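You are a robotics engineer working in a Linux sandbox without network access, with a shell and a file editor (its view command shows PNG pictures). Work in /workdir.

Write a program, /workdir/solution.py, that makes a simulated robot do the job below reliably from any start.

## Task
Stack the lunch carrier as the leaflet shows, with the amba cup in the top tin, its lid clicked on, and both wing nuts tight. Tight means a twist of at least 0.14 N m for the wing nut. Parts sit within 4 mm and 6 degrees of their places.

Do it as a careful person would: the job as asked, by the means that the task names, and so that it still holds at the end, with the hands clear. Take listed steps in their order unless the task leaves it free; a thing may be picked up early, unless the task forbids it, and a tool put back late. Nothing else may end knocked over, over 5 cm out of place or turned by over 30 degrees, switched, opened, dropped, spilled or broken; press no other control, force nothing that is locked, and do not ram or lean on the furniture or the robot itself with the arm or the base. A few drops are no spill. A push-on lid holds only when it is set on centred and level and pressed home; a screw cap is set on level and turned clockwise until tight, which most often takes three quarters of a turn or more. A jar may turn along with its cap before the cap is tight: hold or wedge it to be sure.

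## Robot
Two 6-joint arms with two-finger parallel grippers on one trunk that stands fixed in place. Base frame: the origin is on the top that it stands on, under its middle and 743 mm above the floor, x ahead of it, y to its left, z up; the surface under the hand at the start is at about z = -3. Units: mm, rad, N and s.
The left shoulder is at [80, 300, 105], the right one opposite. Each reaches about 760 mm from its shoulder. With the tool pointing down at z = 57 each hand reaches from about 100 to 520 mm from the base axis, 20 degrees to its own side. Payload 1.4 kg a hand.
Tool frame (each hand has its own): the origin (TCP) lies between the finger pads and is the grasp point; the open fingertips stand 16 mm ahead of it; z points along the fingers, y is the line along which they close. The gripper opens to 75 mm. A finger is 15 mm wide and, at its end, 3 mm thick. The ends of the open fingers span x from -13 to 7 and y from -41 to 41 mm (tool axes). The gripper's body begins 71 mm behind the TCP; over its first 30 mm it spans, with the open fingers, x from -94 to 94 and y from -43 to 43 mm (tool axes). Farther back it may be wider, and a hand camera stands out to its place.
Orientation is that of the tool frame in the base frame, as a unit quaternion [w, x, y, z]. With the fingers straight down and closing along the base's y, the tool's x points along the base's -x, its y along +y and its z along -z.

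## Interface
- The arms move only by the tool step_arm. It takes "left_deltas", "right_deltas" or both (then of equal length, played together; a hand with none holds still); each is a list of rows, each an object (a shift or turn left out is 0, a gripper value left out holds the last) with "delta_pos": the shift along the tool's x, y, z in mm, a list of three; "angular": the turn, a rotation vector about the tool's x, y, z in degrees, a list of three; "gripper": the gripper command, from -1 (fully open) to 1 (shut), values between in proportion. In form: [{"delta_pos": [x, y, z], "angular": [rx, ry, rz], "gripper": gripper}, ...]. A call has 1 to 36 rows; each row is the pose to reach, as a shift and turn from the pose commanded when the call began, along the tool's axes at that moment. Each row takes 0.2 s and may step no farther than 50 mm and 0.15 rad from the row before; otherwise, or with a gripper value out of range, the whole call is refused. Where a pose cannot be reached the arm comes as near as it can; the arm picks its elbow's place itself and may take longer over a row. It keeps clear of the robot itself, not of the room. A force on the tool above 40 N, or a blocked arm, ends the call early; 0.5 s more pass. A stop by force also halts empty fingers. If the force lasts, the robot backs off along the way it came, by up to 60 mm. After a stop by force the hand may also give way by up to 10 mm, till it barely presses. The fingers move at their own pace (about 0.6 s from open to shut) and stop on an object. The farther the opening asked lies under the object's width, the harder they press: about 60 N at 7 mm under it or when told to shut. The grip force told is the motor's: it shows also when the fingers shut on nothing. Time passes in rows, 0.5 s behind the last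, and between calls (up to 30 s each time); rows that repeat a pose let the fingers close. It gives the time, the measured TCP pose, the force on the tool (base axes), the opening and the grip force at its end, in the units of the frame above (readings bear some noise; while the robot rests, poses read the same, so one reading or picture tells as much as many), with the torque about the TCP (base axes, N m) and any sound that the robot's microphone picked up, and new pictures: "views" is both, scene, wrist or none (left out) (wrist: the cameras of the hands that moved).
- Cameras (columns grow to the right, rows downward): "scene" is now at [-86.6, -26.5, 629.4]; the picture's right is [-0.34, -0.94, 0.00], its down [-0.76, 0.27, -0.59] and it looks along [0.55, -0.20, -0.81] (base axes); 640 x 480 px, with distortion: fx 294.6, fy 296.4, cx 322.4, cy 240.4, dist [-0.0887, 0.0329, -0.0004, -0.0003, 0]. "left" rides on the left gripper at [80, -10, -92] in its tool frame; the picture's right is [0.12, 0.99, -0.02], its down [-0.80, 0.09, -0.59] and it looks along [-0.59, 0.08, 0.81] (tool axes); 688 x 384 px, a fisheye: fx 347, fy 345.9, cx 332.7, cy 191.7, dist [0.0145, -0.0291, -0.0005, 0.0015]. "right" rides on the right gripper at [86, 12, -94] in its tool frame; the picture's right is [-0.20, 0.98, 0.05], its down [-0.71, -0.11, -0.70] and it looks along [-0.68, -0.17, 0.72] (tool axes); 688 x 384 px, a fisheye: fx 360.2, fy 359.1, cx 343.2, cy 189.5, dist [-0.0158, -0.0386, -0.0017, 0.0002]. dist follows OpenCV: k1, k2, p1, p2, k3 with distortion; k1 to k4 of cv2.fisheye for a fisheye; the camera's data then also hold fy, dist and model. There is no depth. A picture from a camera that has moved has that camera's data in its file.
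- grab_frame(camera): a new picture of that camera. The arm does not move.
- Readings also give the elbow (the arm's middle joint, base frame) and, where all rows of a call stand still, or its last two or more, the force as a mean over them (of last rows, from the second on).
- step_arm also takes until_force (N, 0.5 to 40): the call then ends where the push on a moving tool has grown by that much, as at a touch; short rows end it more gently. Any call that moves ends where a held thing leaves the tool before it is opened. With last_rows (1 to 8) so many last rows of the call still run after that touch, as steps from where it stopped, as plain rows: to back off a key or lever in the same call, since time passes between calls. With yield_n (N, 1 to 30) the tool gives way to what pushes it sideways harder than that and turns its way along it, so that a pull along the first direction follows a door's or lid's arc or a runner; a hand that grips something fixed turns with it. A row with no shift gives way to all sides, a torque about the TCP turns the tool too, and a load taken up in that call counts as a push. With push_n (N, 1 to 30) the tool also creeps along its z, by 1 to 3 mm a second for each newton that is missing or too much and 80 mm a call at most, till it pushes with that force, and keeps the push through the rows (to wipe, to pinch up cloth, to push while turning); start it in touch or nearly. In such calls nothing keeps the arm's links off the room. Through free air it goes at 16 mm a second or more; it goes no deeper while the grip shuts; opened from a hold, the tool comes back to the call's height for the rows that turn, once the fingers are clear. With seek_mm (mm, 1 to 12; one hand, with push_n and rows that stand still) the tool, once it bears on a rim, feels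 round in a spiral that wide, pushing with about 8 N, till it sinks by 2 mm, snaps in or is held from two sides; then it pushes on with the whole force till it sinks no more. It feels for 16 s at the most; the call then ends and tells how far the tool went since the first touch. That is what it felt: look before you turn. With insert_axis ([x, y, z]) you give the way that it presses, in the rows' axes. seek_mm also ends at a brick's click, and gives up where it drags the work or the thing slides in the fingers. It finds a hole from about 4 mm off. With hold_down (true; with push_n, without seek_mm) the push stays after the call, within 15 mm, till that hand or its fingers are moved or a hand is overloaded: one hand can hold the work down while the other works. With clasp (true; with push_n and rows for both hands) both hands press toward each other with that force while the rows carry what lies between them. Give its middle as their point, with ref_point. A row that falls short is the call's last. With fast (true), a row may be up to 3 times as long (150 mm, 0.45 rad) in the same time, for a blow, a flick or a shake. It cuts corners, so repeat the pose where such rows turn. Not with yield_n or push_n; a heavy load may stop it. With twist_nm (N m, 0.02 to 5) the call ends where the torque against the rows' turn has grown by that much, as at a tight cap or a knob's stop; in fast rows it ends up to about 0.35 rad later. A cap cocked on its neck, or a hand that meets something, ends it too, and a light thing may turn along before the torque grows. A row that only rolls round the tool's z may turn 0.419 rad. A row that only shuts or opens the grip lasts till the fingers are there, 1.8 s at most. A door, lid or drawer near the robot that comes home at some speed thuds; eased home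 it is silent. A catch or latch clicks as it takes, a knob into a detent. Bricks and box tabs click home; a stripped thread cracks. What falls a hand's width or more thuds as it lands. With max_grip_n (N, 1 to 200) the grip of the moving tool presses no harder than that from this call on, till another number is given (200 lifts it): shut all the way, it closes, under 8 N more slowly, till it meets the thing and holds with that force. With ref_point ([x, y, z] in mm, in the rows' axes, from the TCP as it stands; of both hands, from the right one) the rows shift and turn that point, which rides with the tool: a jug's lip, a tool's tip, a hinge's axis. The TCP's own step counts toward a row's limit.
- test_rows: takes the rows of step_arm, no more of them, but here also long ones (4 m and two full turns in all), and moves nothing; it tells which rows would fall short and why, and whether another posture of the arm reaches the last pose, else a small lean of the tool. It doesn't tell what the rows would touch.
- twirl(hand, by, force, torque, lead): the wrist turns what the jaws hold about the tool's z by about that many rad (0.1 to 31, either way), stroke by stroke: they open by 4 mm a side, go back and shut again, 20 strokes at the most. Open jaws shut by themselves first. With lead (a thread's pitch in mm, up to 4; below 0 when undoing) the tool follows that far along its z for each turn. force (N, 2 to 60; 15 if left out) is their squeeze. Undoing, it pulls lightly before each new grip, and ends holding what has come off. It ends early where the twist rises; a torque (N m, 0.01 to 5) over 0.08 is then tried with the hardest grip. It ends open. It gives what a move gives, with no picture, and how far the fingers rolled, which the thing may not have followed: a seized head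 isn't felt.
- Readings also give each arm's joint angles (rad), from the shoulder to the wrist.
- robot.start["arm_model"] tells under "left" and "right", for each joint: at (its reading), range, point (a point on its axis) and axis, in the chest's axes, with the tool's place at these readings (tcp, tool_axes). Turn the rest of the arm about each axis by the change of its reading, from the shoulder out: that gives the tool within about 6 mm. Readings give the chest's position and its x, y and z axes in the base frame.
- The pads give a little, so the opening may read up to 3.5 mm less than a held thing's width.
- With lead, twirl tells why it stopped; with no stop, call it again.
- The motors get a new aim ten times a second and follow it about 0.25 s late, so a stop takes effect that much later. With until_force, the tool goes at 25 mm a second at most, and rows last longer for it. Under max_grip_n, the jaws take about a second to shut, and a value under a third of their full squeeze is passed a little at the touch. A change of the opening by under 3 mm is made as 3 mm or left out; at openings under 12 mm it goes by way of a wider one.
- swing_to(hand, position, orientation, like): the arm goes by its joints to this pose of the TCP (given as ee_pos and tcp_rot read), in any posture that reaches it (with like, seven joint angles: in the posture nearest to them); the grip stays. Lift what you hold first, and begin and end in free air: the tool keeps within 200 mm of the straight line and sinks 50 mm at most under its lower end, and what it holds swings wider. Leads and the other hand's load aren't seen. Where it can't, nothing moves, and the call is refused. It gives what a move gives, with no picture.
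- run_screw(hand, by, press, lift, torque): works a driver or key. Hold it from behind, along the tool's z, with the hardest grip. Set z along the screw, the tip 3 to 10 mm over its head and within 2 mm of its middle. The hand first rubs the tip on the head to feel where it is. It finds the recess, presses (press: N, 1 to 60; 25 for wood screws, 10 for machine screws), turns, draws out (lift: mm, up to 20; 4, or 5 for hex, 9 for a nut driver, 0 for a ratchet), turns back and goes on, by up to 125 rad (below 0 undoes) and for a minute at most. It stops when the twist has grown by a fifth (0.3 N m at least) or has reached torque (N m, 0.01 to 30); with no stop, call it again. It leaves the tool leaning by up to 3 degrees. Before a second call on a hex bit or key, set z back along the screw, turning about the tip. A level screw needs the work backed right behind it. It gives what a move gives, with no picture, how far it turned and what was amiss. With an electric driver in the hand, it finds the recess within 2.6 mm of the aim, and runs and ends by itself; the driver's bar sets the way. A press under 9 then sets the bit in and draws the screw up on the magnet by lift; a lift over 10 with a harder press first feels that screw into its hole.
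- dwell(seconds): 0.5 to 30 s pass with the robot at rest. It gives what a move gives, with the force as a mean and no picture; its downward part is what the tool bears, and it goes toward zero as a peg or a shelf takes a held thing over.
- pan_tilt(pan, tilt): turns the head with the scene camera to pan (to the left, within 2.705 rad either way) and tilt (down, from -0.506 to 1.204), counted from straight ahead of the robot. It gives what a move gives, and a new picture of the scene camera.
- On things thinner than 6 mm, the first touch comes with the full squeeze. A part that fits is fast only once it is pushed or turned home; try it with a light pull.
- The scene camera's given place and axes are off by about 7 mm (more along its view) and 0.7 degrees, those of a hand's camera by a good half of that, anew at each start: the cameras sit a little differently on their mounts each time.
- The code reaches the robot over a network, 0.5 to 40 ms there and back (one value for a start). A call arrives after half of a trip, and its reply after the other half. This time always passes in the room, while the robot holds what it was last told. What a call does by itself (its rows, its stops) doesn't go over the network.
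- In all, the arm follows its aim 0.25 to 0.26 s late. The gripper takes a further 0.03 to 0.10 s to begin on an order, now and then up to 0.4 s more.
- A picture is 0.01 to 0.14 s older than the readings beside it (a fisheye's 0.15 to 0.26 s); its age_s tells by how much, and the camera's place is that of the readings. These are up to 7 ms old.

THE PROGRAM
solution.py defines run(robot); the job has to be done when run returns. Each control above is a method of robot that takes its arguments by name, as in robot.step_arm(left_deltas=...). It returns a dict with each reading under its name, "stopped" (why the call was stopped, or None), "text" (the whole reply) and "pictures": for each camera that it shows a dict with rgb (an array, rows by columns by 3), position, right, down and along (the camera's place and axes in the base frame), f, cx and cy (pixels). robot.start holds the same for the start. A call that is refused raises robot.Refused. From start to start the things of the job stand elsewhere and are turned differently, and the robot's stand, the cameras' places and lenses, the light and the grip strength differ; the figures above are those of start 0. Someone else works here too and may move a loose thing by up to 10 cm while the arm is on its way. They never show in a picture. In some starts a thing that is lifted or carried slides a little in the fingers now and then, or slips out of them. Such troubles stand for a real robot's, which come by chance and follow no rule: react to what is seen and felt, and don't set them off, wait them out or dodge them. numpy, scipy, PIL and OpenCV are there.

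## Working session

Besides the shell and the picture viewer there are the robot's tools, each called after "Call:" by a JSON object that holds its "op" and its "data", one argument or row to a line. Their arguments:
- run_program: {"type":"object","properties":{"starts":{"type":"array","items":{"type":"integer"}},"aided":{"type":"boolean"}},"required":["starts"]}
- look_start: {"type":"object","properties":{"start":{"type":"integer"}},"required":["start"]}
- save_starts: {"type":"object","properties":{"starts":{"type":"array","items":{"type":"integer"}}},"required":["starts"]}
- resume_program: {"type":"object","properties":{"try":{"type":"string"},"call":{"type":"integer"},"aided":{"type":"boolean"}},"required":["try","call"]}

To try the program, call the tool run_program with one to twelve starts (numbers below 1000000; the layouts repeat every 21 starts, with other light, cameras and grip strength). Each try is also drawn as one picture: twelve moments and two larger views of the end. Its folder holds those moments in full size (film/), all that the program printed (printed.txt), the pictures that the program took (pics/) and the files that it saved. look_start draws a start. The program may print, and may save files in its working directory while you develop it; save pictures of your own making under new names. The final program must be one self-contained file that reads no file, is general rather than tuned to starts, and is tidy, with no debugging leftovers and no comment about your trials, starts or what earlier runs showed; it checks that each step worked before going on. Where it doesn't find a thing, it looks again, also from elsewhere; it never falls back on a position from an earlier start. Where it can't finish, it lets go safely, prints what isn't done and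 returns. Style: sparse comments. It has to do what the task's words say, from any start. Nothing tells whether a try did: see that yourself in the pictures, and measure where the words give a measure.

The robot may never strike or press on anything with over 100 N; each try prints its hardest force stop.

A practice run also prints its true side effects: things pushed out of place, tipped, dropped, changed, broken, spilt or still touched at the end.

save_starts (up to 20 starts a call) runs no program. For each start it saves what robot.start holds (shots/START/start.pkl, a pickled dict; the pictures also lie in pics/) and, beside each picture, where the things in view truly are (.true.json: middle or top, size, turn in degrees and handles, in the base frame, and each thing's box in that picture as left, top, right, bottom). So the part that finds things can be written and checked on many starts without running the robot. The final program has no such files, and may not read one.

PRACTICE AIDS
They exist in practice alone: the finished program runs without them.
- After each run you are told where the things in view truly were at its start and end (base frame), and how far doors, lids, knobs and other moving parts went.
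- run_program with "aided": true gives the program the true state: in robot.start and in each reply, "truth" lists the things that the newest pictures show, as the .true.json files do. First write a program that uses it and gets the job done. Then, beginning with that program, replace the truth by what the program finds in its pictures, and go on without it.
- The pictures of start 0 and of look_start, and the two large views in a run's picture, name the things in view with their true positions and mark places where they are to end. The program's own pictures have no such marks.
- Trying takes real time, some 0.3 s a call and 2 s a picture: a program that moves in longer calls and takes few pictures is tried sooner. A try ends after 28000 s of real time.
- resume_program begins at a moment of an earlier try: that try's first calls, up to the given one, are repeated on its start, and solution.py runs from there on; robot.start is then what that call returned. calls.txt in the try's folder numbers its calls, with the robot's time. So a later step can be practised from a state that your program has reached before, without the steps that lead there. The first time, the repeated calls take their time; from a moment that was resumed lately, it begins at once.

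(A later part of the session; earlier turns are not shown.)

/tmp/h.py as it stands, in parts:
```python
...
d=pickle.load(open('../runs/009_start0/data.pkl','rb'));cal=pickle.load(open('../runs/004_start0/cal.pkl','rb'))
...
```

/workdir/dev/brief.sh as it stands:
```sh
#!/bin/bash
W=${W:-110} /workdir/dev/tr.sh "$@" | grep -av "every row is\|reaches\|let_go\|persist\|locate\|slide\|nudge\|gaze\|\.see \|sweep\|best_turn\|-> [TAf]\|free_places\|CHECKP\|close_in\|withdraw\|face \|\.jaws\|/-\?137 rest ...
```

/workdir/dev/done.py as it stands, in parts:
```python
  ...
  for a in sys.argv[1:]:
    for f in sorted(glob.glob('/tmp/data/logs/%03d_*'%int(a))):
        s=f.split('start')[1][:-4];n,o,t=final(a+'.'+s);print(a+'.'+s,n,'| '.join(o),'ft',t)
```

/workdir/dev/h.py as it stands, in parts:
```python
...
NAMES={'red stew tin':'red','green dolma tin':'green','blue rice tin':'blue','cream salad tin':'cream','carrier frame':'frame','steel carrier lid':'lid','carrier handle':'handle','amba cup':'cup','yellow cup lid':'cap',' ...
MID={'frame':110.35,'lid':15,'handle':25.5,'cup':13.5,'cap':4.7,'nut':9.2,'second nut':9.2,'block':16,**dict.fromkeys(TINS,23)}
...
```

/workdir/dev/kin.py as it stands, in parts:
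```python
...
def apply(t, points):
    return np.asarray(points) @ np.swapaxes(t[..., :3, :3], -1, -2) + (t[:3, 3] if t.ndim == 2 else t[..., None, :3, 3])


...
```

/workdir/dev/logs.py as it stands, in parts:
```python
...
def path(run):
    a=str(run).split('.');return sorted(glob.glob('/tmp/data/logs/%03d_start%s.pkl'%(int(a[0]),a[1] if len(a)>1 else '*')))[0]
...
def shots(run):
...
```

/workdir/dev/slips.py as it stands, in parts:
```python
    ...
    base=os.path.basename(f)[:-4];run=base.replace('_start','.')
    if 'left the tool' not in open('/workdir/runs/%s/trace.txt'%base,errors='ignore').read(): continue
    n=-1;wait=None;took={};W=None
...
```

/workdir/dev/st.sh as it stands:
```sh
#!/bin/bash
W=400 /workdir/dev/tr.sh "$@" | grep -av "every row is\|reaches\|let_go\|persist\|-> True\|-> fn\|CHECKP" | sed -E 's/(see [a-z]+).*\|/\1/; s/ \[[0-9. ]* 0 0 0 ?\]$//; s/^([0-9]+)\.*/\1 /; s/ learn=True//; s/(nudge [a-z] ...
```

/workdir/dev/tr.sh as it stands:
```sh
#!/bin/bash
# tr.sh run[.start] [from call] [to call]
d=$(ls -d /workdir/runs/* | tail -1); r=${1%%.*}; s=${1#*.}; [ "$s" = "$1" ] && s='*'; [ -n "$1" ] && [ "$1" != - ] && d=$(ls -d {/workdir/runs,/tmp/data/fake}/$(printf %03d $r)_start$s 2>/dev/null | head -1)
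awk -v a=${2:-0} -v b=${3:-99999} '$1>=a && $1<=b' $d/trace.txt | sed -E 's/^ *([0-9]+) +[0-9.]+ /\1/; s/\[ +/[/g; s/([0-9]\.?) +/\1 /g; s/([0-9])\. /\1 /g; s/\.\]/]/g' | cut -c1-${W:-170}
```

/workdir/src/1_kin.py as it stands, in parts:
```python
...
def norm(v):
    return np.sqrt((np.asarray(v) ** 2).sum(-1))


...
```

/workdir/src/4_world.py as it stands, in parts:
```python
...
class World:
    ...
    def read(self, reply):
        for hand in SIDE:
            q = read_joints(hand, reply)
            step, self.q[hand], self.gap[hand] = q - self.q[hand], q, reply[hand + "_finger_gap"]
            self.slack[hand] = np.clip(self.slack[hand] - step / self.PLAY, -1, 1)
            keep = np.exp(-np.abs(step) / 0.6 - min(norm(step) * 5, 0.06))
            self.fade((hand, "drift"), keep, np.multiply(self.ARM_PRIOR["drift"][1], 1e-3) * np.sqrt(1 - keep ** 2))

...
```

View /workdir/m1.png

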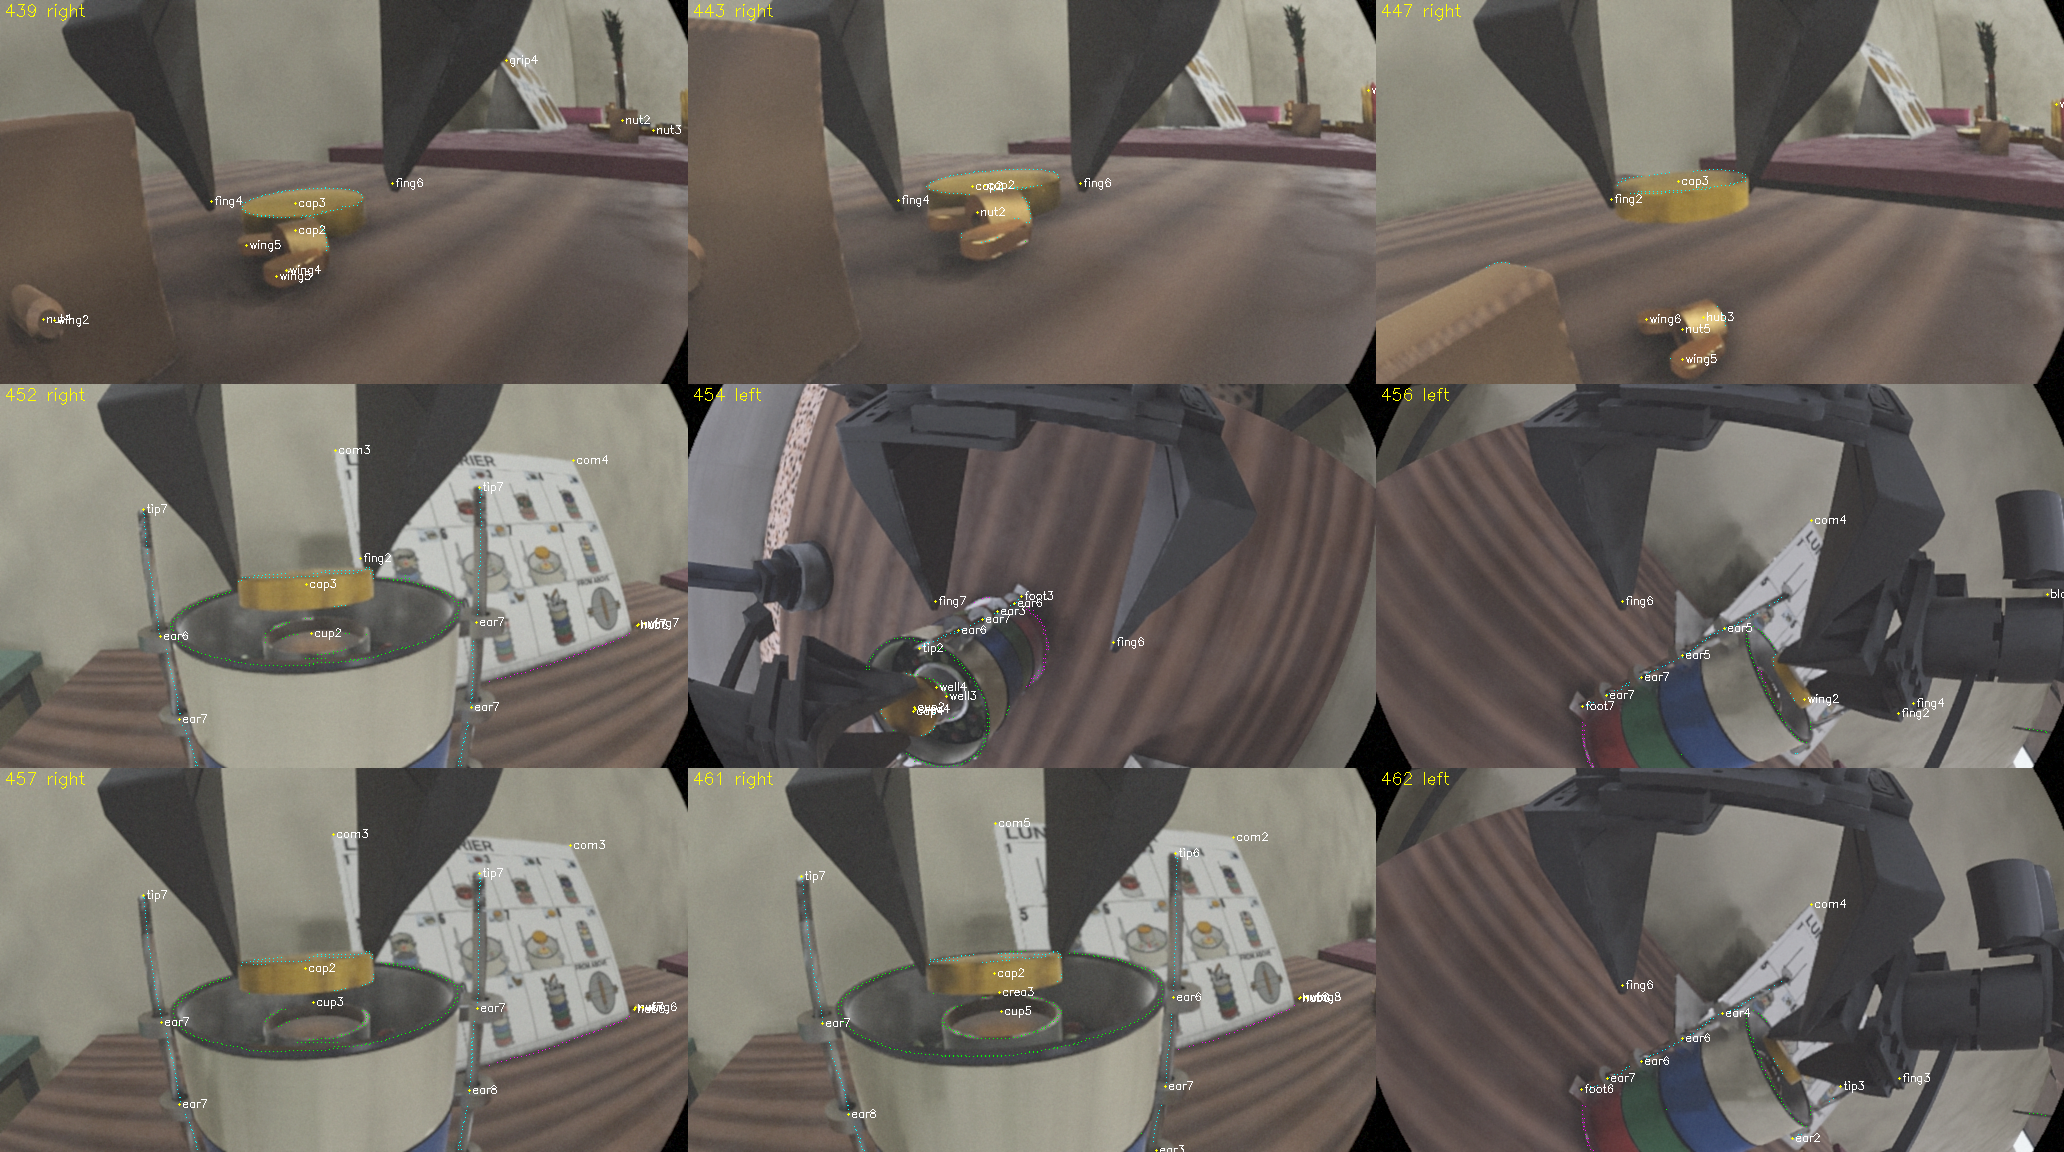

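```bash
cd /workdir/dev; cat > eng.py <<'EOF'
"""eng.py BATCH part... : at each engage: view elevations, seen, error of the part against its base"""
from logs import *
from h import NAMES,MID
import re
def err(s,n):
    c=[t for t in s['truth'] or [] if NAMES.get(t['name'])==n.split()[-1]];p=apply(s['poses'][n],MID[n]*s['scale']*UP)
    return min((p-t['centre'] for t in c),key=norm) if c else None
for f in sorted(glob.glob('/tmp/data/logs/%03d_*'%int(sys.argv[1]))):
    tag=os.path.basename(f)[:-4];Z=shots(tag.replace('_start','.'));T=open('/workdir/runs/%s/trace.txt'%tag).read();o=[]
    for m in re.finditer(r'(\d+) +[\d.]+ \.*engage (.*) (left|right) fn (\d)(?s:.*?)(\d+) +[\d.]+ \.*entered',T):
        name,hand,n=m[2],m[3],int(m[5])
        if name.split()[-1] not in sys.argv[2:]: continue
        a,b=[[s for s in Z if s['n']<n and s['cam']==c][-1] for c in(hand,OTHER[hand])];v=[s['camera'][:3,3]-s['poses'][name][:3,3]-9*UP for s in(a,b)]
        e=[next((x for x in(err(b,k),err(a,k)) if x is not None),np.full(3,np.nan)) for k in(name,SEATS[name].base)]
        o.append('%s%s@%d el%.2f/%.2f d%d s%.1f/%.1f e%.1f'%(name[:2],m[4],n,*[np.arcsin(x[2]/norm(x)) for x in v],norm(v[1]),a['seen'][name],b['seen'][name],norm((e[0]-e[1])[:2])))
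    print(tag[9:],' | '.join(o))
EOF
python3 eng.py 38 cup cap lid; python3 eng.py 38 nut; cat /tmp/data/label38.log
```

```text
212 cu0@398 el0.52/0.84 d260 s2.7/1.1 e1.0 | ca0@458 el0.50/0.60 d342 s2.7/0.0 e2.1 | ca1@473 el0.43/0.60 d340 s2.6/0.0 e1.5 | li0@532 el0.43/0.49 d211 s2.7/2.0 e1.0
213 cu0@379 el0.42/0.79 d222 s2.5/2.4 e1.2 | ca0@475 el0.21/0.21 d283 s1.6/0.7 e17.1
214 cu0@400 el0.50/0.79 d218 s2.8/1.7 e0.4 | ca0@464 el0.60/0.70 d244 s2.6/2.1 e0.4 | li0@531 el0.54/0.14 d219 s2.6/0.2 e2.3
215 cu0@392 el0.46/0.78 d227 s2.8/1.6 e0.9 | ca0@452 el0.41/0.66 d202 s2.5/1.8 e0.4 | li0@533 el0.41/0.32 d214 s2.6/1.3 e2.1
216 cu0@413 el0.56/0.77 d220 s2.8/1.4 e1.6 | ca0@465 el0.46/0.90 d298 s2.6/1.8 e1.6 | li0@528 el0.45/0.17 d226 s2.6/2.0 e0.6
217 cu0@559 el0.59/0.78 d254 s2.8/1.7 e1.2 | ca0@616 el0.53/0.46 d309 s2.5/0.4 e0.8 | li0@685 el0.31/0.14 d237 s2.4/0.0 e2.0
218 
220 
224 cu0@380 el0.45/0.79 d194 s2.4/2.1 e1.6 | ca0@477 el0.51/0.77 d216 s2.6/2.4 e0.6 | li0@547 el0.47/0.54 d221 s2.6/2.0 e1.1
227 cu0@453 el0.52/0.77 d269 s2.7/1.9 e1.3 | ca0@520 el0.18/0.25 d280 s2.1/0.3 e16.9 | ca1@538 el0.14/0.25 d280 s1.5/0.3 e23.4
228 cu0@422 el0.52/0.78 d217 s2.8/1.9 e1.3 | ca0@483 el0.53/0.63 d225 s2.6/0.9 e2.3 | li0@548 el0.41/0.47 d217 s2.6/2.0 e0.9
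230 cu0@419 el0.54/0.81 d208 s2.8/2.0 e1.1 | ca0@472 el0.42/0.75 d205 s2.4/1.8 e1.9 | li0@537 el0.40/0.14 d203 s2.8/0.4 e1.0
212 nu0@666 el0.06/-0.03 d225 s2.9/1.0 e1.3 | se0@791 el-0.59/0.46 d171 s3.2/1.7 e1.4
213 
214 nu0@645 el-0.50/0.54 d221 s3.5/1.4 e2.6 | se0@741 el-0.50/0.11 d232 s3.2/0.8 e2.5 | se1@761 el-0.56/0.11 d231 s3.3/0.7 e1.5
215 nu0@692 el-0.58/0.53 d168 s3.4/2.1 e2.0 | se0@782 el-0.51/1.06 d223 s3.4/1.0 e1.7
216 nu0@649 el-0.56/1.04 d156 s3.3/1.9 e1.8 | se0@728 el1.04/0.51 d205 s2.6/2.5 e1.1
217 nu0@803 el0.12/0.65 d160 s0.0/2.1 e0.7 | se0@916 el-0.48/1.14 d156 s3.2/1.9 e0.7
218 
220 
224 nu0@678 el0.01/0.55 d151 s0.0/1.9 e0.4 | se0@782 el-0.53/1.18 d174 s3.1/1.5 e1.2
227 
228 nu0@827 el-0.48/0.52 d231 s3.2/2.4 e1.1 | se0@959 el-0.05/-0.02 d151 s2.6/0.7 e0.7
230 nu0@666 el-0.54/0.51 d215 s2.8/1.8 e2.4 | se0@882 el-0.48/0.94 d172 s2.9/1.4 e1.1
```

```bash
cd /workdir/dev; ./st.sh 38.230 694 716 | cut -c1-1500; ./brief.sh 38.230 790 850 | cut -c1-1500;  grep -a 'JUMP.*nut' ../runs/038_start230/trace.txt | cut -c1-60 | tr -s ' .' | tr '\n' ';' | cut -c1-900
```

```text
694 see L frame[-5.1 -1.1 -2.1 0.5] nut[-4.7 0.3 -0.3 -0.2];694 sits nut;694 DONE fitting the nut [([316.0, -42.0, 209.0], 122.0, 0), ([405.0, -95.0, 5.0], 82.0, 9;694 locate second nut None;694 face [393 -95.7 4.2];694 gaze -0.205 0.927;695 see scene frame[-5 -1.1 -2.1 0.1] second nut[-3.5 -1.5 -1.9 2 ];695 confirm second nut;695 inspect [393 -95.7 4.2] 200;695 travel L T[250 480 230]/-137 rest=1;696 go_and_see R [393 -95.7 4.2] 200 (0.75,1.45);696 travel R T[345 -126 70]/156 75;698 see R frame[-4.7 -1 -2 0.3] second nut[-5.6 -1.3 -1.8 2.5];698 inspect [390.9 -95.5 4.1] 260;698 go_and_see R [390.9 -95.5 4.1] 260 (0.75,1.45);698 travel R T[312 -131 122]/158 75;700 see R frame[-4.7 -1 -2 0.5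] second nut[-4.5 -0.8 -1.8 1.7];700 search second nut;700 travel R T[250 -480 230]/137 rest=1;701 sweep [-1.3 -0.6 0 0.7 1.3] 0.741;701 gaze -1.29 0.741;702 see scene frame[-4.6 -0.9 -2 0.5];702 gaze -0.637 0.741;703 JUMP second nut [399.1 -94.3];703 see scene frame[-4.6 -1 -2.1 0.2] second nut[-4.3 1.4 -0.8 -9.7];703 gaze 0.0131 0.741;704 see scene frame[-4.6 -0.9 -2 0.3] second nut[-4.3 1.4 -0.7 -9.7];704 gaze 0.663 0.741;705 see scene frame[-4.5 -1 -2 0.3] second nut[-3.8 2.7 -1.3 -7.3];705 gaze 1.31 0.741;706 see scene frame[-4.4 -1 -1.9 0.2] second nut[-3.7 2.6 -1.2 -7.3];706 inspect [393 -90.1 -2.1] 200;706 go_and_see R [393 -90.1 -2.1] 200 (0.75,1.45);706 travel R T[376 -142 67]/-169 75;708 see R frame[-4.4 -1 -1.9 0.2] second nut[-0.3 1.1 -3.1 -2.3];708 inspect [392 -95 -2.1] 280;7
791 inspect [130 -700 -2.2] 280;791 go_and_see right [130 -700 -2.2] 280 (0.75,1.45);791 travel right T[144 -606 130]/110 75;793 inspect [320 -700 -2.2] 280;793 go_and_see right [320 -700 -2.2] 280 (0.75,1.45);793 travel right T[281 -612 130]/112 75;795 inspect [130 -500 -2.2] 280;795 go_and_see right [130 -500 -2.2] 280 (0.75,1.45);795 travel right T[122 -438 151]/59 75;797 inspect [320 -500 -2.2] 280;797 go_and_see right [320 -500 -2.2] 280 (0.75,1.45);797 travel right T[249 -456 140]/86 75;799 inspect [510 -700 -2.2] 280;799 go_and_see right [510 -700 -2.2] 280 (0.75,1.45);799 travel right T[416 -625 108]/78 75;801 inspect [510 -500 -2.2] 280;801 go_and_see right [510 -500 -2.2] 280 (0.75,1.45);801 travel right T[411 -478 126]/94 75;803 inspect [130 -300 -2.2] 280;803 go_and_see right [130 -300 -2.2] 280 (0.75,1.45);803 TROUBLE no place to look from;803 inspect [320 -300 -2.2] 280;803 go_and_see right [320 -300 -2.2] 280 (0.75,1.45);803 travel right T[278 -320 155]/98 75;805 inspect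 [510 -300 -2.2] 280;805 go_and_see right [510 -300 -2.2] 280 (0.75,1.45);805 travel right T[443 -234 131]/115 75;807 inspect [130 -100 -2.2] 280;807 go_and_see right [130 -100 -2.2] 280 (0.75,1.45);807 travel right T[130 -131 160]/165 75;809 inspect [320 -100 -2.2] 280;809 go_and_see right [320 -100 -2.2] 280 (0.75,1.45);809 travel right T[248 -129 142]/151 75;811 inspect [510 -100 -2.2] 280;811 go_and_see right [510 -100 -2.2] 280 (0.75,1.45);811 travel right T[404 -133 119]/150 75;813 JUMP se
 1 2.0 .JUMP nut [ 298.4 -328.9]; 3 5.6 .JUMP second nut [ 410.1 -105.2]; 703 993.5 .JUMP second nut [399.1 -94.3]; 728 1046.6 .JUMP second nut [395.5 -97. ]; 774 1153.8 .JUMP second nut [ 182.6 -672.2]; 784 1171.9 .JUMP second nut [ 179.1 -651.5]; 813 1221.2 .JUMP second nut [403.8 -97. ];
```

```bash
cd /workdir; wc -l src/*; cat /tmp/data/label38.log | tail -5; ps aux | grep -E 'python|janitor' | grep -v grep | head; ls /tmp/data | head -40; nproc; free -g; df -h /tmp | tail -1
```

```text
    15 src/0_head.py
   178 src/1_kin.py
   120 src/2_vision.py
    72 src/3_parts.py
   381 src/4_world.py
   239 src/5_plan.py
   183 src/6_rig.py
    52 src/7_grips.py
   356 src/8_handling.py
   463 src/9_job.py
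  2059 total
038.212 456 kept 303 bad 13
038.213 519 kept 384 bad 20
038.214 427 kept 297 bad 0
agent     4734  0.0  0.1   5408  4232 ?        S    Jan04   0:00 /bin/bash ./janitor.sh
COLLECT
LIMIT
QUICK
backup
ckpt
det
fake
held
label38.log
logs
mem.log
phases.pkl
probe.pkl
real
src_ctx5
syn
2
               total        used        free      shared  buff/cache   available
Mem:               3           0           2           0           1           3
Swap:              0           0           0
/dev/vda        252G   11G   71G  13% /
```

```bash
cd /workdir; cat src/9_job.py
```

```text
# The job

def awkwardness(site):
    """Under 4 where both hands can build the carrier and turn its nuts."""
    off = (site[..., :2, 3] - SWEET_SPOT) / (35, 50)
    return (off ** 2).sum(-1) + (wrap(bearing(site[..., :3, 0]) - np.pi / 2, np.pi) / 0.3) ** 2


class Job(Handler):
    TIGHT = 0.25
    STROKE_GAP = 44

    def __init__(self, robot):
        super().__init__(robot)
        self.twists, self.steadying = {name: [] for name in NUTS}, None

    def upright(self, name):
        place = self.world.pose(name)
        return pose(place[:3, 3], rot(2, bearing(place[:3, 0])))

    def seat(self, name):
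        return pose(np.array([SEATS[name].x, 0, SEATS[name].z]) * self.world.scale)

    def goal(self, name, above=0.0):
        return raised(above) @ self.upright(SEATS[name].base) @ self.seat(name)

    def entry(self, name):
        return (SEATS[name].entry - SEATS[name].z) * self.world.scale

    def hover(self, name):
        return self.entry(name) + (50 if name in ("cup", "lid") else 20)

    def seat_scores(self, name):
        return {hand: self.grip_scores(name, hand, self.goal(name), self.hover(name), True).max(-1) for hand in SIDE}

    def site_gap(self, name, sites):
        """From the part to the frame standing at these sites, as seen from above."""
        points = apply(inv(sites) @ self.world.pose(name), PARTS[name].shell * self.world.scale)
        return PARTS["frame"].distance(points * (1, 1, 0)).min(-1)

    def crowding(self, site):
        """What lies on this site, or so near that no hand could take it from beside the growing stack."""
        world, names = self.world, []
        with world.supposing():
            world.lay("frame", site[:3, 3], bearing(site[:3, 0]), 1, 0.01)
            for name in ("block", *SEATS):
                if name in world.parent:
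                    gap = self.site_gap(name, site)
                    if gap < (40 if name in NUTS else 10) or gap < 150 and name in SEATS and not self.at_hand(name, 18):
                        names.append(name)
                if name in SEATS:
                    world.put(name, SEATS[name].base, self.seat(name), spread(1, 0.01))
        return names

    def place_frame(self):
        """Have the frame stand between the arms, a rod toward each; make room there if need be."""
        world = self.world
        x, y, yaw = np.mgrid[270:381:22, -80:81:20, 1.12:2.1:0.225].reshape(3, -1)
        for _ in range(8):
            sites = pose(np.c_[x, y, np.full(len(x), world.table)], rot(2, yaw))
            gaps = {name: self.site_gap(name, sites) for name in world.parent if name != "frame"}
            loose = [name for name in SEATS if name in gaps and self.at_hand(name, 18)]
            costs = awkwardness(sites) + sum(np.interp(gap, (19, 20, 80), (10, 1.5, 0)) * (1 if name in loose else 20)
                                             for name, gap in gaps.items())
            here, best = self.upright("frame"), costs.argmin()
            stays = awkwardness(here) < 4 and "block" not in self.crowding(here)
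            in_the_way = self.crowding(here) if stays else [name for name in gaps if gaps[name][best] < 20]
            in_the_way = [name for name in in_the_way if name in loose]
            if in_the_way:
                self.fetch_away(in_the_way[0])
            elif stays:
                return
            else:
                sites, costs = (table[np.min(list(gaps.values()), 0) >= 20] for table in (sites, costs))
                stops = self.free_places("frame", (SWEET_SPOT + here[:2, 3]) / 2, 150)
                self.shift("frame", np.vstack([sites, stops]), np.r_[200 - 2 * costs, 100 - awkwardness(stops)])
                self.rig.park_both()
                if self.rig.face(world.pose("frame")[:3, 3])["frame"] < 1:
                    raise Trouble("the frame is not to be seen")
        raise Trouble("the frame finds no place")

    def fetch_away(self, name):
        self.persist(name, partial(self.stage, name, dict.fromkeys(SIDE, 0)))

    def guides(self, name):
        """The points of a part that have to meet the frame's."""
        if name in TINS + ("handle",):
            z = EAR_Z - EAR_HALF if name in TINS else 0
            return np.array([(ROD_X, 0, z), (-ROD_X, 0, z)]) * self.world.scale
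        return np.zeros((1, 3))

    def offsets(self, name, place):
        guides = self.guides(name)
        return min((apply(self.world.pose(name), guides) - apply(place, ends) for ends in (guides, guides[::-1])),
                   key=np.linalg.norm)

    def sits(self, name):
        off = self.offsets(name, self.goal(name))
        level = self.world.pose(name)[2, 2] > np.cos(0.1)
        return level and norm(off[:, :2]).max() < 4 * len(off) and abs(off[:, 2].mean()) < 3.5

    def watch(self, hand, point, tools, elevation, sights=()):
        """Bring the other hand's camera to bear on the point while this hand passes through the tool poses."""
        helper, world = OTHER[hand], self.world
        postures = world.joints(hand, tools)
        postures = np.vstack([postures[joint_room(postures) > -0.1], world.q[hand]])
        sights = [point - (tools[0] @ world.mount[hand])[:3, 3], *sights]
        with suppress(NoWay):
            self.rig.go_and_see(helper, point, 150, elevation, sights, postures)

    def study(self, name, hand, target, anew=False):
        """Look at the held part over its guides from two sides with the other hand, and leave that hand watching."""
        rig, world, entry, helper = self.rig, self.world, self.entry(name), OTHER[hand]
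        low, high = (0.15, 0.55), (0.8, 1.2)
        sights = [target(0)[:3, 1]] * (len(self.guides(name)) - 1)
        world.doubt("frame", on_table(3, 0.03))
        world.doubt(name, spread(2, 0.04))
        for count, elevation in enumerate([high] if name in ("cup", "cap") else [low] * 4 if name in NUTS else [high, low]):
            tools = np.array([target(z) for z in (entry + 4, self.hover(name), entry / 2, 0)]) @ world.relative(hand, name)
            point = min(apply(target(entry + 9), self.guides(name)), key=lambda guide: norm(guide - arm_base(helper)))
            if anew or count and name in NUTS:
                sights.append(point - world.camera(helper)[:3, 3])
            self.watch(hand, point, tools, elevation, sights)
            if rig.look(helper)[name] > 0.8 and count:
                break
        rig.look(hand)
        self.check_hold(name, hand)

    def align(self, name, hand, target):
        """Look and nudge until the held part's guides stand over their places; target gives the part's pose."""
        rig, world = self.rig, self.world
        centre = pose(self.guides(name).mean(0))
        tolerance = spread((0.5, 0.5, 1.5), (0.03, 0.03, 0.008 if len(self.guides(name)) > 1 else 0.2))
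        for within in (*np.arange(0.8, 1.4, 0.05), 2, 3, 4):
            world.doubt(name, spread(0.15, 0.003))
            rig.look(hand, OTHER[hand])
            self.check_hold(name, hand)
            off = self.offsets(name, target())
            if norm(off[:, :2]).max() < within and np.abs(off[:, 2]).max() < within + 1.5:
                return
            rig.nudge(hand, step_between(world.pose(name) @ centre, target() @ centre),
                      (world.pose(name) @ centre)[:3, 3], tolerance)
        raise Trouble("the %s does not come over its place" % name)

    def present(self, name, hand):
        """Hold the part just over its guides, in view of both hands. Gives its pose at any height over the seat."""
        rig, world = self.rig, self.world
        entry, start = self.entry(name), self.hover(name)
        spin = self.best_turn(name, hand, self.goal(name), GRIPS[name].seat_turns, (0, entry / 2, start))

        def target(above):
            return self.goal(name, above) @ spin

        for _ in range(3):
            rig.travel(hand, target(start) @ world.relative(hand, name))
            world.doubt("frame", on_table(3, 0.03))
            world.doubt(name, spread(2, 0.04))
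            rig.look("scene", hand)
            self.check_hold(name, hand)
            if norm(self.offsets(name, target(start))).max() < 25:
                break
        self.study(name, hand, target)
        for above in (16, 12, 8):
            self.bring(name, hand, target(entry + above), mm=6, learn=True)
        return target

    def entered(self, name, hand, target, depth):
        self.world.doubt("frame", spread((0.5, 0.5, 0.1), 0.004))
        self.world.doubt(name, spread(0.5, 0.02))
        self.rig.look(hand, OTHER[hand])
        off = self.offsets(name, target(self.entry(name)))
        return off[:, 2].max() < -depth and norm(off[:, :2]).max() < 2 + 2 * len(off)

    def feel_round(self, name, hand, place, radius):
        """Circle and twist a little while bearing lightly on the guides."""
        time = np.arange(33)
        size = np.interp(time, (0, 4, 28, 32), (0.5, 1.5, radius, 0))
        twist = 0.015 * (len(self.guides(name)) - 1) * size * np.sin(0.8 * time)
        places = pose(rot(2, 0.52 * time)[..., 0] * size[:, None]) @ place @ spun(twist)
        self.rig.follow(hand, self.world.joints(hand, places @ self.world.relative(hand, name)))

    def engage(self, name, hand, target, attempt):
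        """Try once to start the held part on its guides; tells whether it went on."""
        entry = self.entry(name)
        inside = max(entry - 7, -2) - min(attempt, 2)
        depth = 0 if name == "lid" else 1.5 if name in NUTS and attempt > 1 else 2.5
        entered = partial(self.entered, name, hand, target, depth)
        self.align(name, hand, partial(target, entry + 4))
        self.bring(name, hand, target(inside), mm=3)
        if not entered():
            self.feel_round(name, hand, target(inside), 2.8 + 1.5 * (attempt % 2))
        if name in NUTS and entered():
            self.study(name, hand, target)
        return entered()

    def insert(self, name, hand):
        rig, world = self.rig, self.world
        target, entry = self.present(name, hand), self.entry(name)
        grip = world.relative(hand, name)
        for attempt in range(7):
            if self.engage(name, hand, target, attempt):
                break
            tool = target(0) @ world.relative(hand, name)
            if (norm(step_between(target(0) @ grip, tool)[3:]) > 0.2
                    and self.space.fits(hand, tool[None], 0.02, cargo=False) < 0):
                raise Trouble("the %s has turned in the fingers" % name)
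            self.bring(name, hand, target(entry + 8), mm=5)
            if attempt % 2:
                self.study(name, hand, target, anew=True)
        else:
            raise Trouble("the %s does not go on" % name)
        for height in [*np.arange(entry - 25, 8, -25), 4, -2]:
            if height < entry - 9:
                self.bring(name, hand, target(height), mm=6)
                world.doubt("frame", spread((1, 1, 0.1), (0.005, 0.005, 0.02)))
                world.doubt(name, spread(0.5, 0.02))
                rig.look(hand, OTHER[hand])
        self.release(name, hand, SEATS[name].base)
        world.settle("frame", 2, 0.02)
        if name in NUTS:
            world.thread(name)
        rig.withdraw(hand, UP)
        rig.look(hand, OTHER[hand])
        if rig.heard("thud"):
            raise Trouble("the %s fell" % name)

    def stack(self, name):
        world = self.world
        if world.parent[name] != SEATS[name].base or not self.sits(name):
            if name == "cap":
                self.clear_cap()
            hand = self.take(name, self.seat_scores(name))
            self.rig.face(self.goal(name)[:3, 3])
            self.rig.sounds = ""
            self.insert(name, hand)
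        if not self.sits(name):
            raise Trouble("the %s does not sit in its place" % name)

    def clear_cap(self):
        """Take away a nut that lies on the cap, or in the way to it."""
        world = self.world
        for nut in (nut for nut in NUTS if world.parent.get(nut) == "table"):
            if world.on_cap(apply(world.pose(nut), 8 * UP)) or world.gap_between(nut, "cap") < 60 and not self.at_hand("cap"):
                self.fetch_away(nut)

    def press_cap(self):
        """Press the middle of the cap with the fingertips, harder and harder until it snaps on."""
        rig, world = self.rig, self.world
        headings, leans = np.arange(24) * np.pi / 12, np.arange(0, 0.8, 0.08)[:, None]
        tips = pose(9.4 * world.scale * UP, aim(headings, leans)) @ pose((-4, 0, -16))
        place = world.pose("cap")[:3, 3]
        hand = min(SIDE, key=lambda hand: norm(world.pose(hand)[:3, 3] - place))
        clear = np.min([self.space.fits(hand, pose(place + lift * UP) @ tips, 0.15, gap=14, skip=("cap", "cup"))
                        for lift in (0, 25)], 0)
        tip = tips[np.unravel_index((np.minimum(clear, 10) - 20 * leans).argmax(), clear.shape)]

        def target(above):
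            return pose(world.pose("cap")[:3, 3] + above * UP) @ tip

        rig.jaws(hand, 14)
        rig.travel(hand, target(25), margin=8)
        rig.look(hand, OTHER[hand])
        self.close_in(hand, partial(target, 5), (hand, OTHER[hand]))
        rig.slide(hand, target(-2), 3)
        for force in (8, 14, 20, 26, 32):
            snapped = rig.heard("snap", "click")
            rig.push(hand, -force * UP)
            if snapped:
                break
        rig.follow(hand, world.q[hand][None])
        rig.withdraw(hand, UP)
        world.doubt("cap", spread(2, 0.05))
        rig.look(hand, OTHER[hand])

    def close_cup(self):
        self.stack("cap")
        self.press_cap()
        if not self.rig.heard("snap", "click"):
            raise Trouble("the cap has not clicked on")

    def strokes(self, name, hand):
        """Grips on a nut by lean and by heading in steps of five degrees, and how far each can be turned."""
        headings, leans = -np.arange(72) * np.pi / 36, np.arange(0.4, 0.9, 0.08)[:, None]
        grips = pose(13 * self.world.scale * UP, aim(headings, leans)) @ raised(-9)
        tools = self.upright(name) @ grips
        clear = self.space.fits(hand, tools, 0.07, gap=self.STROKE_GAP, skip=(name,)) > 1
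        clear &= joint_room(self.world.joints(hand, raised(16) @ tools)) > 0.02
        return grips, np.cumprod([np.roll(clear, -i, 1) for i in range(25)], 0)[1:].sum(0) * np.pi / 36

    def steady(self, name):
        """Hold the carrier by an ear across from the nut, so that it cannot turn along. Tells the free hand."""
        rig, world = self.rig, self.world
        rig.park_both()
        hand = nearer_hand((world.pose("frame") - world.pose(name))[:3, 3])
        grips = spun(np.pi * (SEATS[name].x < 0)) @ EAR_GRIP.tools(world.scale)[:, 0]
        gap = EAR_GRIP.width + EAR_GRIP.spare
        clear = np.min([self.space.fits(hand, self.upright("frame") @ grips @ raised(-back), gap=gap) for back in (0, 45)], 0)
        grip = grips[(np.minimum(clear, 3) - EAR_GRIP.cost - self.space.rng.random(len(grips))).argmax()]

        def target(back):
            return self.upright("frame") @ grip @ raised(-back)

        rig.travel(hand, target(45), gap)
        self.watch(hand, target(-10)[:3, 3], np.array([target(0)]), (0.3, 0.9))
        for back in (22, 10):
            world.doubt("frame", on_table(2, 0.03))
            rig.look(*SIDE)
            rig.slide(hand, target(back))
        self.close_in(hand, partial(target, 0), SIDE)
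        self.steadying = hand
        if not 2 < rig.jaws(hand, 0, max_grip_n=EAR_GRIP.force) < EAR_GRIP.width + 5:
            raise Trouble("the fingers missed the carrier's ear")
        world.doubt("frame", on_table(2, 0.03))
        rig.look(*SIDE)
        rig.go_and_see(OTHER[hand], apply(world.pose(name), 10 * UP), 160, (0.4, 0.8))
        world.doubt(name, spread((0, 0, 1), (0, 0, 0.3)))
        rig.look(OTHER[hand])
        return OTHER[hand]

    def let_go(self):
        hand, self.steadying = self.steadying, None
        if hand:
            self.rig.jaws(hand, EAR_GRIP.width + EAR_GRIP.spare)
            self.rig.withdraw(hand, -self.world.pose(hand)[:3, 2])
            self.world.settle("frame", 3, 0.04)

    def wind(self, name, hand, axis, angle):
        """Turn the gripped nut clockwise, in steps that shorten as the twist grows. Tells whether it came tight."""
        rig, world, twists = self.rig, self.world, self.twists[name]
        start, done, high = inv(axis) @ world.pose(hand), 0.0, 0
        while done < angle - 0.02 or high:
            limit = self.TIGHT + np.clip(np.median([0.09, *twists]), 0.06, 0.14)
            step = np.clip((limit - max([0, *twists[-2:]])) / 0.6, 0.06, 0.45)
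            step = min(step, max(angle - done, 0.04))
            tools = axis @ spun(-np.linspace(done, done + step, int(step / 0.1) + 2)[1:]) @ start
            twists.append(rig.follow(hand, world.joints(hand, tools), rest=3)[hand + "_moment"][2])
            done, high = done + step, (high + 1) * (twists[-1] > limit)
            if high == 2:
                return True
        return False

    def stroke(self, name, hand):
        """Grip the nut across its wings or its hub and turn it on. Tells whether it came tight."""
        rig, world = self.rig, self.world
        grips, sweeps = (table[:, ::18] for table in self.strokes(name, hand))
        best = np.unravel_index((sweeps - 0.02 * np.arange(len(sweeps))[:, None]).argmax(), sweeps.shape)
        if sweeps[best] < 0.15:
            raise Trouble("no room to turn the %s" % name)
        start = raised(16) @ self.upright(name) @ grips[best]
        rig.travel(hand, start, self.STROKE_GAP, margin=5 if norm((start - world.pose(hand))[:3, 3]) < 25 else 15)
        rig.look(hand)
        self.close_in(hand, lambda: self.upright(name) @ grips[best], (hand,))
        axis = self.upright(name)
        try:
            if rig.jaws(hand, 0, max_grip_n=200) < 7:
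                world.doubt(name, spread((0, 0, 1), (0, 0, 0.5)))
                raise Trouble("the fingers missed the %s" % name)
            world.attach(name, hand, spread(1.5, 0.1))
            return self.wind(name, hand, axis, sweeps[best])
        finally:
            world.thread(name)
            rig.follow(hand, world.q[hand][None])
            rig.jaws(hand, self.STROKE_GAP)
            rig.withdraw(hand, UP, 16)
            world.doubt("frame", spread((2, 2, 0.3), (0.008, 0.008, 0.03)))
            rig.look(*SIDE)

    def tighten(self, name):
        """Run the nut down until two fresh grips in a row find it tight, on the handle."""
        if self.world.parent[name] != "frame":
            self.twists[name] = []
            self.stack(name)
        hand, tight = self.steady(name), 0
        for _ in range(45):
            tight = (tight + 1) * self.stroke(name, hand)
            if tight >= 2 and self.world.relative(name, "handle")[2, 3] < 7.5 + tight / 2:
                return self.let_go()
        raise Trouble("the %s does not come tight" % name)

    def recover(self):
        """After trouble: find out what became of a held part, and clear the hands."""
        rig, world = self.rig, self.world
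        self.let_go()
        for hand in SIDE:
            name = world.held(hand)
            off = norm((world.pose(name) - self.goal(name))[:2, 3]) if name in SEATS else np.inf
            if name and self.holds(name, hand):
                if off < 40:
                    rig.withdraw(hand, UP, (self.goal(name, self.entry(name) + 20) - world.pose(name))[2, 3])
                rig.park(OTHER[hand])
                self.put_aside(name, hand)
            elif name:
                if off < 8:
                    world.put(name, SEATS[name].base, self.seat(name), spread(3, (0.05, 0.05, 0.5)))
                else:
                    world.settle(name, 30, 0.5)
                rig.jaws(hand, self.opening(name) - 4)
                rig.withdraw(hand, -world.pose(hand)[:3, 2] if name == "frame" else UP)
        rig.park_both()
        self.sweep()

    def locate(self, name, trouble):
        """Make sure where the part is, before a step and after trouble with it."""
        world = self.world
        if name in world.parent and world.parent[name] != "table":
            if not trouble or self.twists.get(name):
                return
            world.doubt(name, spread(2, 0.05))
            if any(self.inspect(self.goal(name, 15)[:3, 3], far, (0.6, 1.1))[name] > 0.8 for far in (160, 220)):
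                return
        elif name in world.parent and not isinstance(trouble, Lost):
            self.rig.face(world.pose(name)[:3, 3])
            if name in SMALL:
                self.confirm(name)
            return
        self.search(name)

    def persist(self, name, action):
        """Do a step, starting it over from a fresh look where it goes wrong."""
        trouble, self.failed = None, []
        for _ in range(8):
            try:
                if trouble:
                    self.recover()
                self.locate(name, trouble)
                for _ in range(20):
                    with suppress(Barred):
                        return action()
                return action()
            except Trouble as error:
                trouble = error
        raise trouble

    def review(self):
        """With the hands clear, see that the carrier stands as built."""
        self.rig.park_both()
        if self.rig.face(self.goal("handle")[:3, 3])["handle"] < 1:
            raise Trouble("the finished carrier is not to be seen")

    def steps(self):
        yield "finding the parts", self.survey
        yield "standing the frame within reach", partial(self.persist, "frame", self.place_frame)
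        for name in SEATS:
            fit = self.close_cup if name == "cap" else partial(self.stack, name)
            yield "fitting the " + name, partial(self.persist, name, fit)
            if name in NUTS:
                yield "tightening the " + name, partial(self.persist, name, partial(self.tighten, name))
        yield "checking the carrier", self.review


def run(robot):
    job = Job(robot)
    steps = dict(job.steps())
    try:
        for title in list(steps):
            steps[title]()
            del steps[title]
        print("The carrier is stacked and both wing nuts are tight.")
    except Exception as trouble:
        print("Stopped: %s. Not done: %s." % (trouble, ", ".join(steps)))
        for _ in range(3):
            with suppress(Trouble, robot.Refused):
                return job.recover()
```

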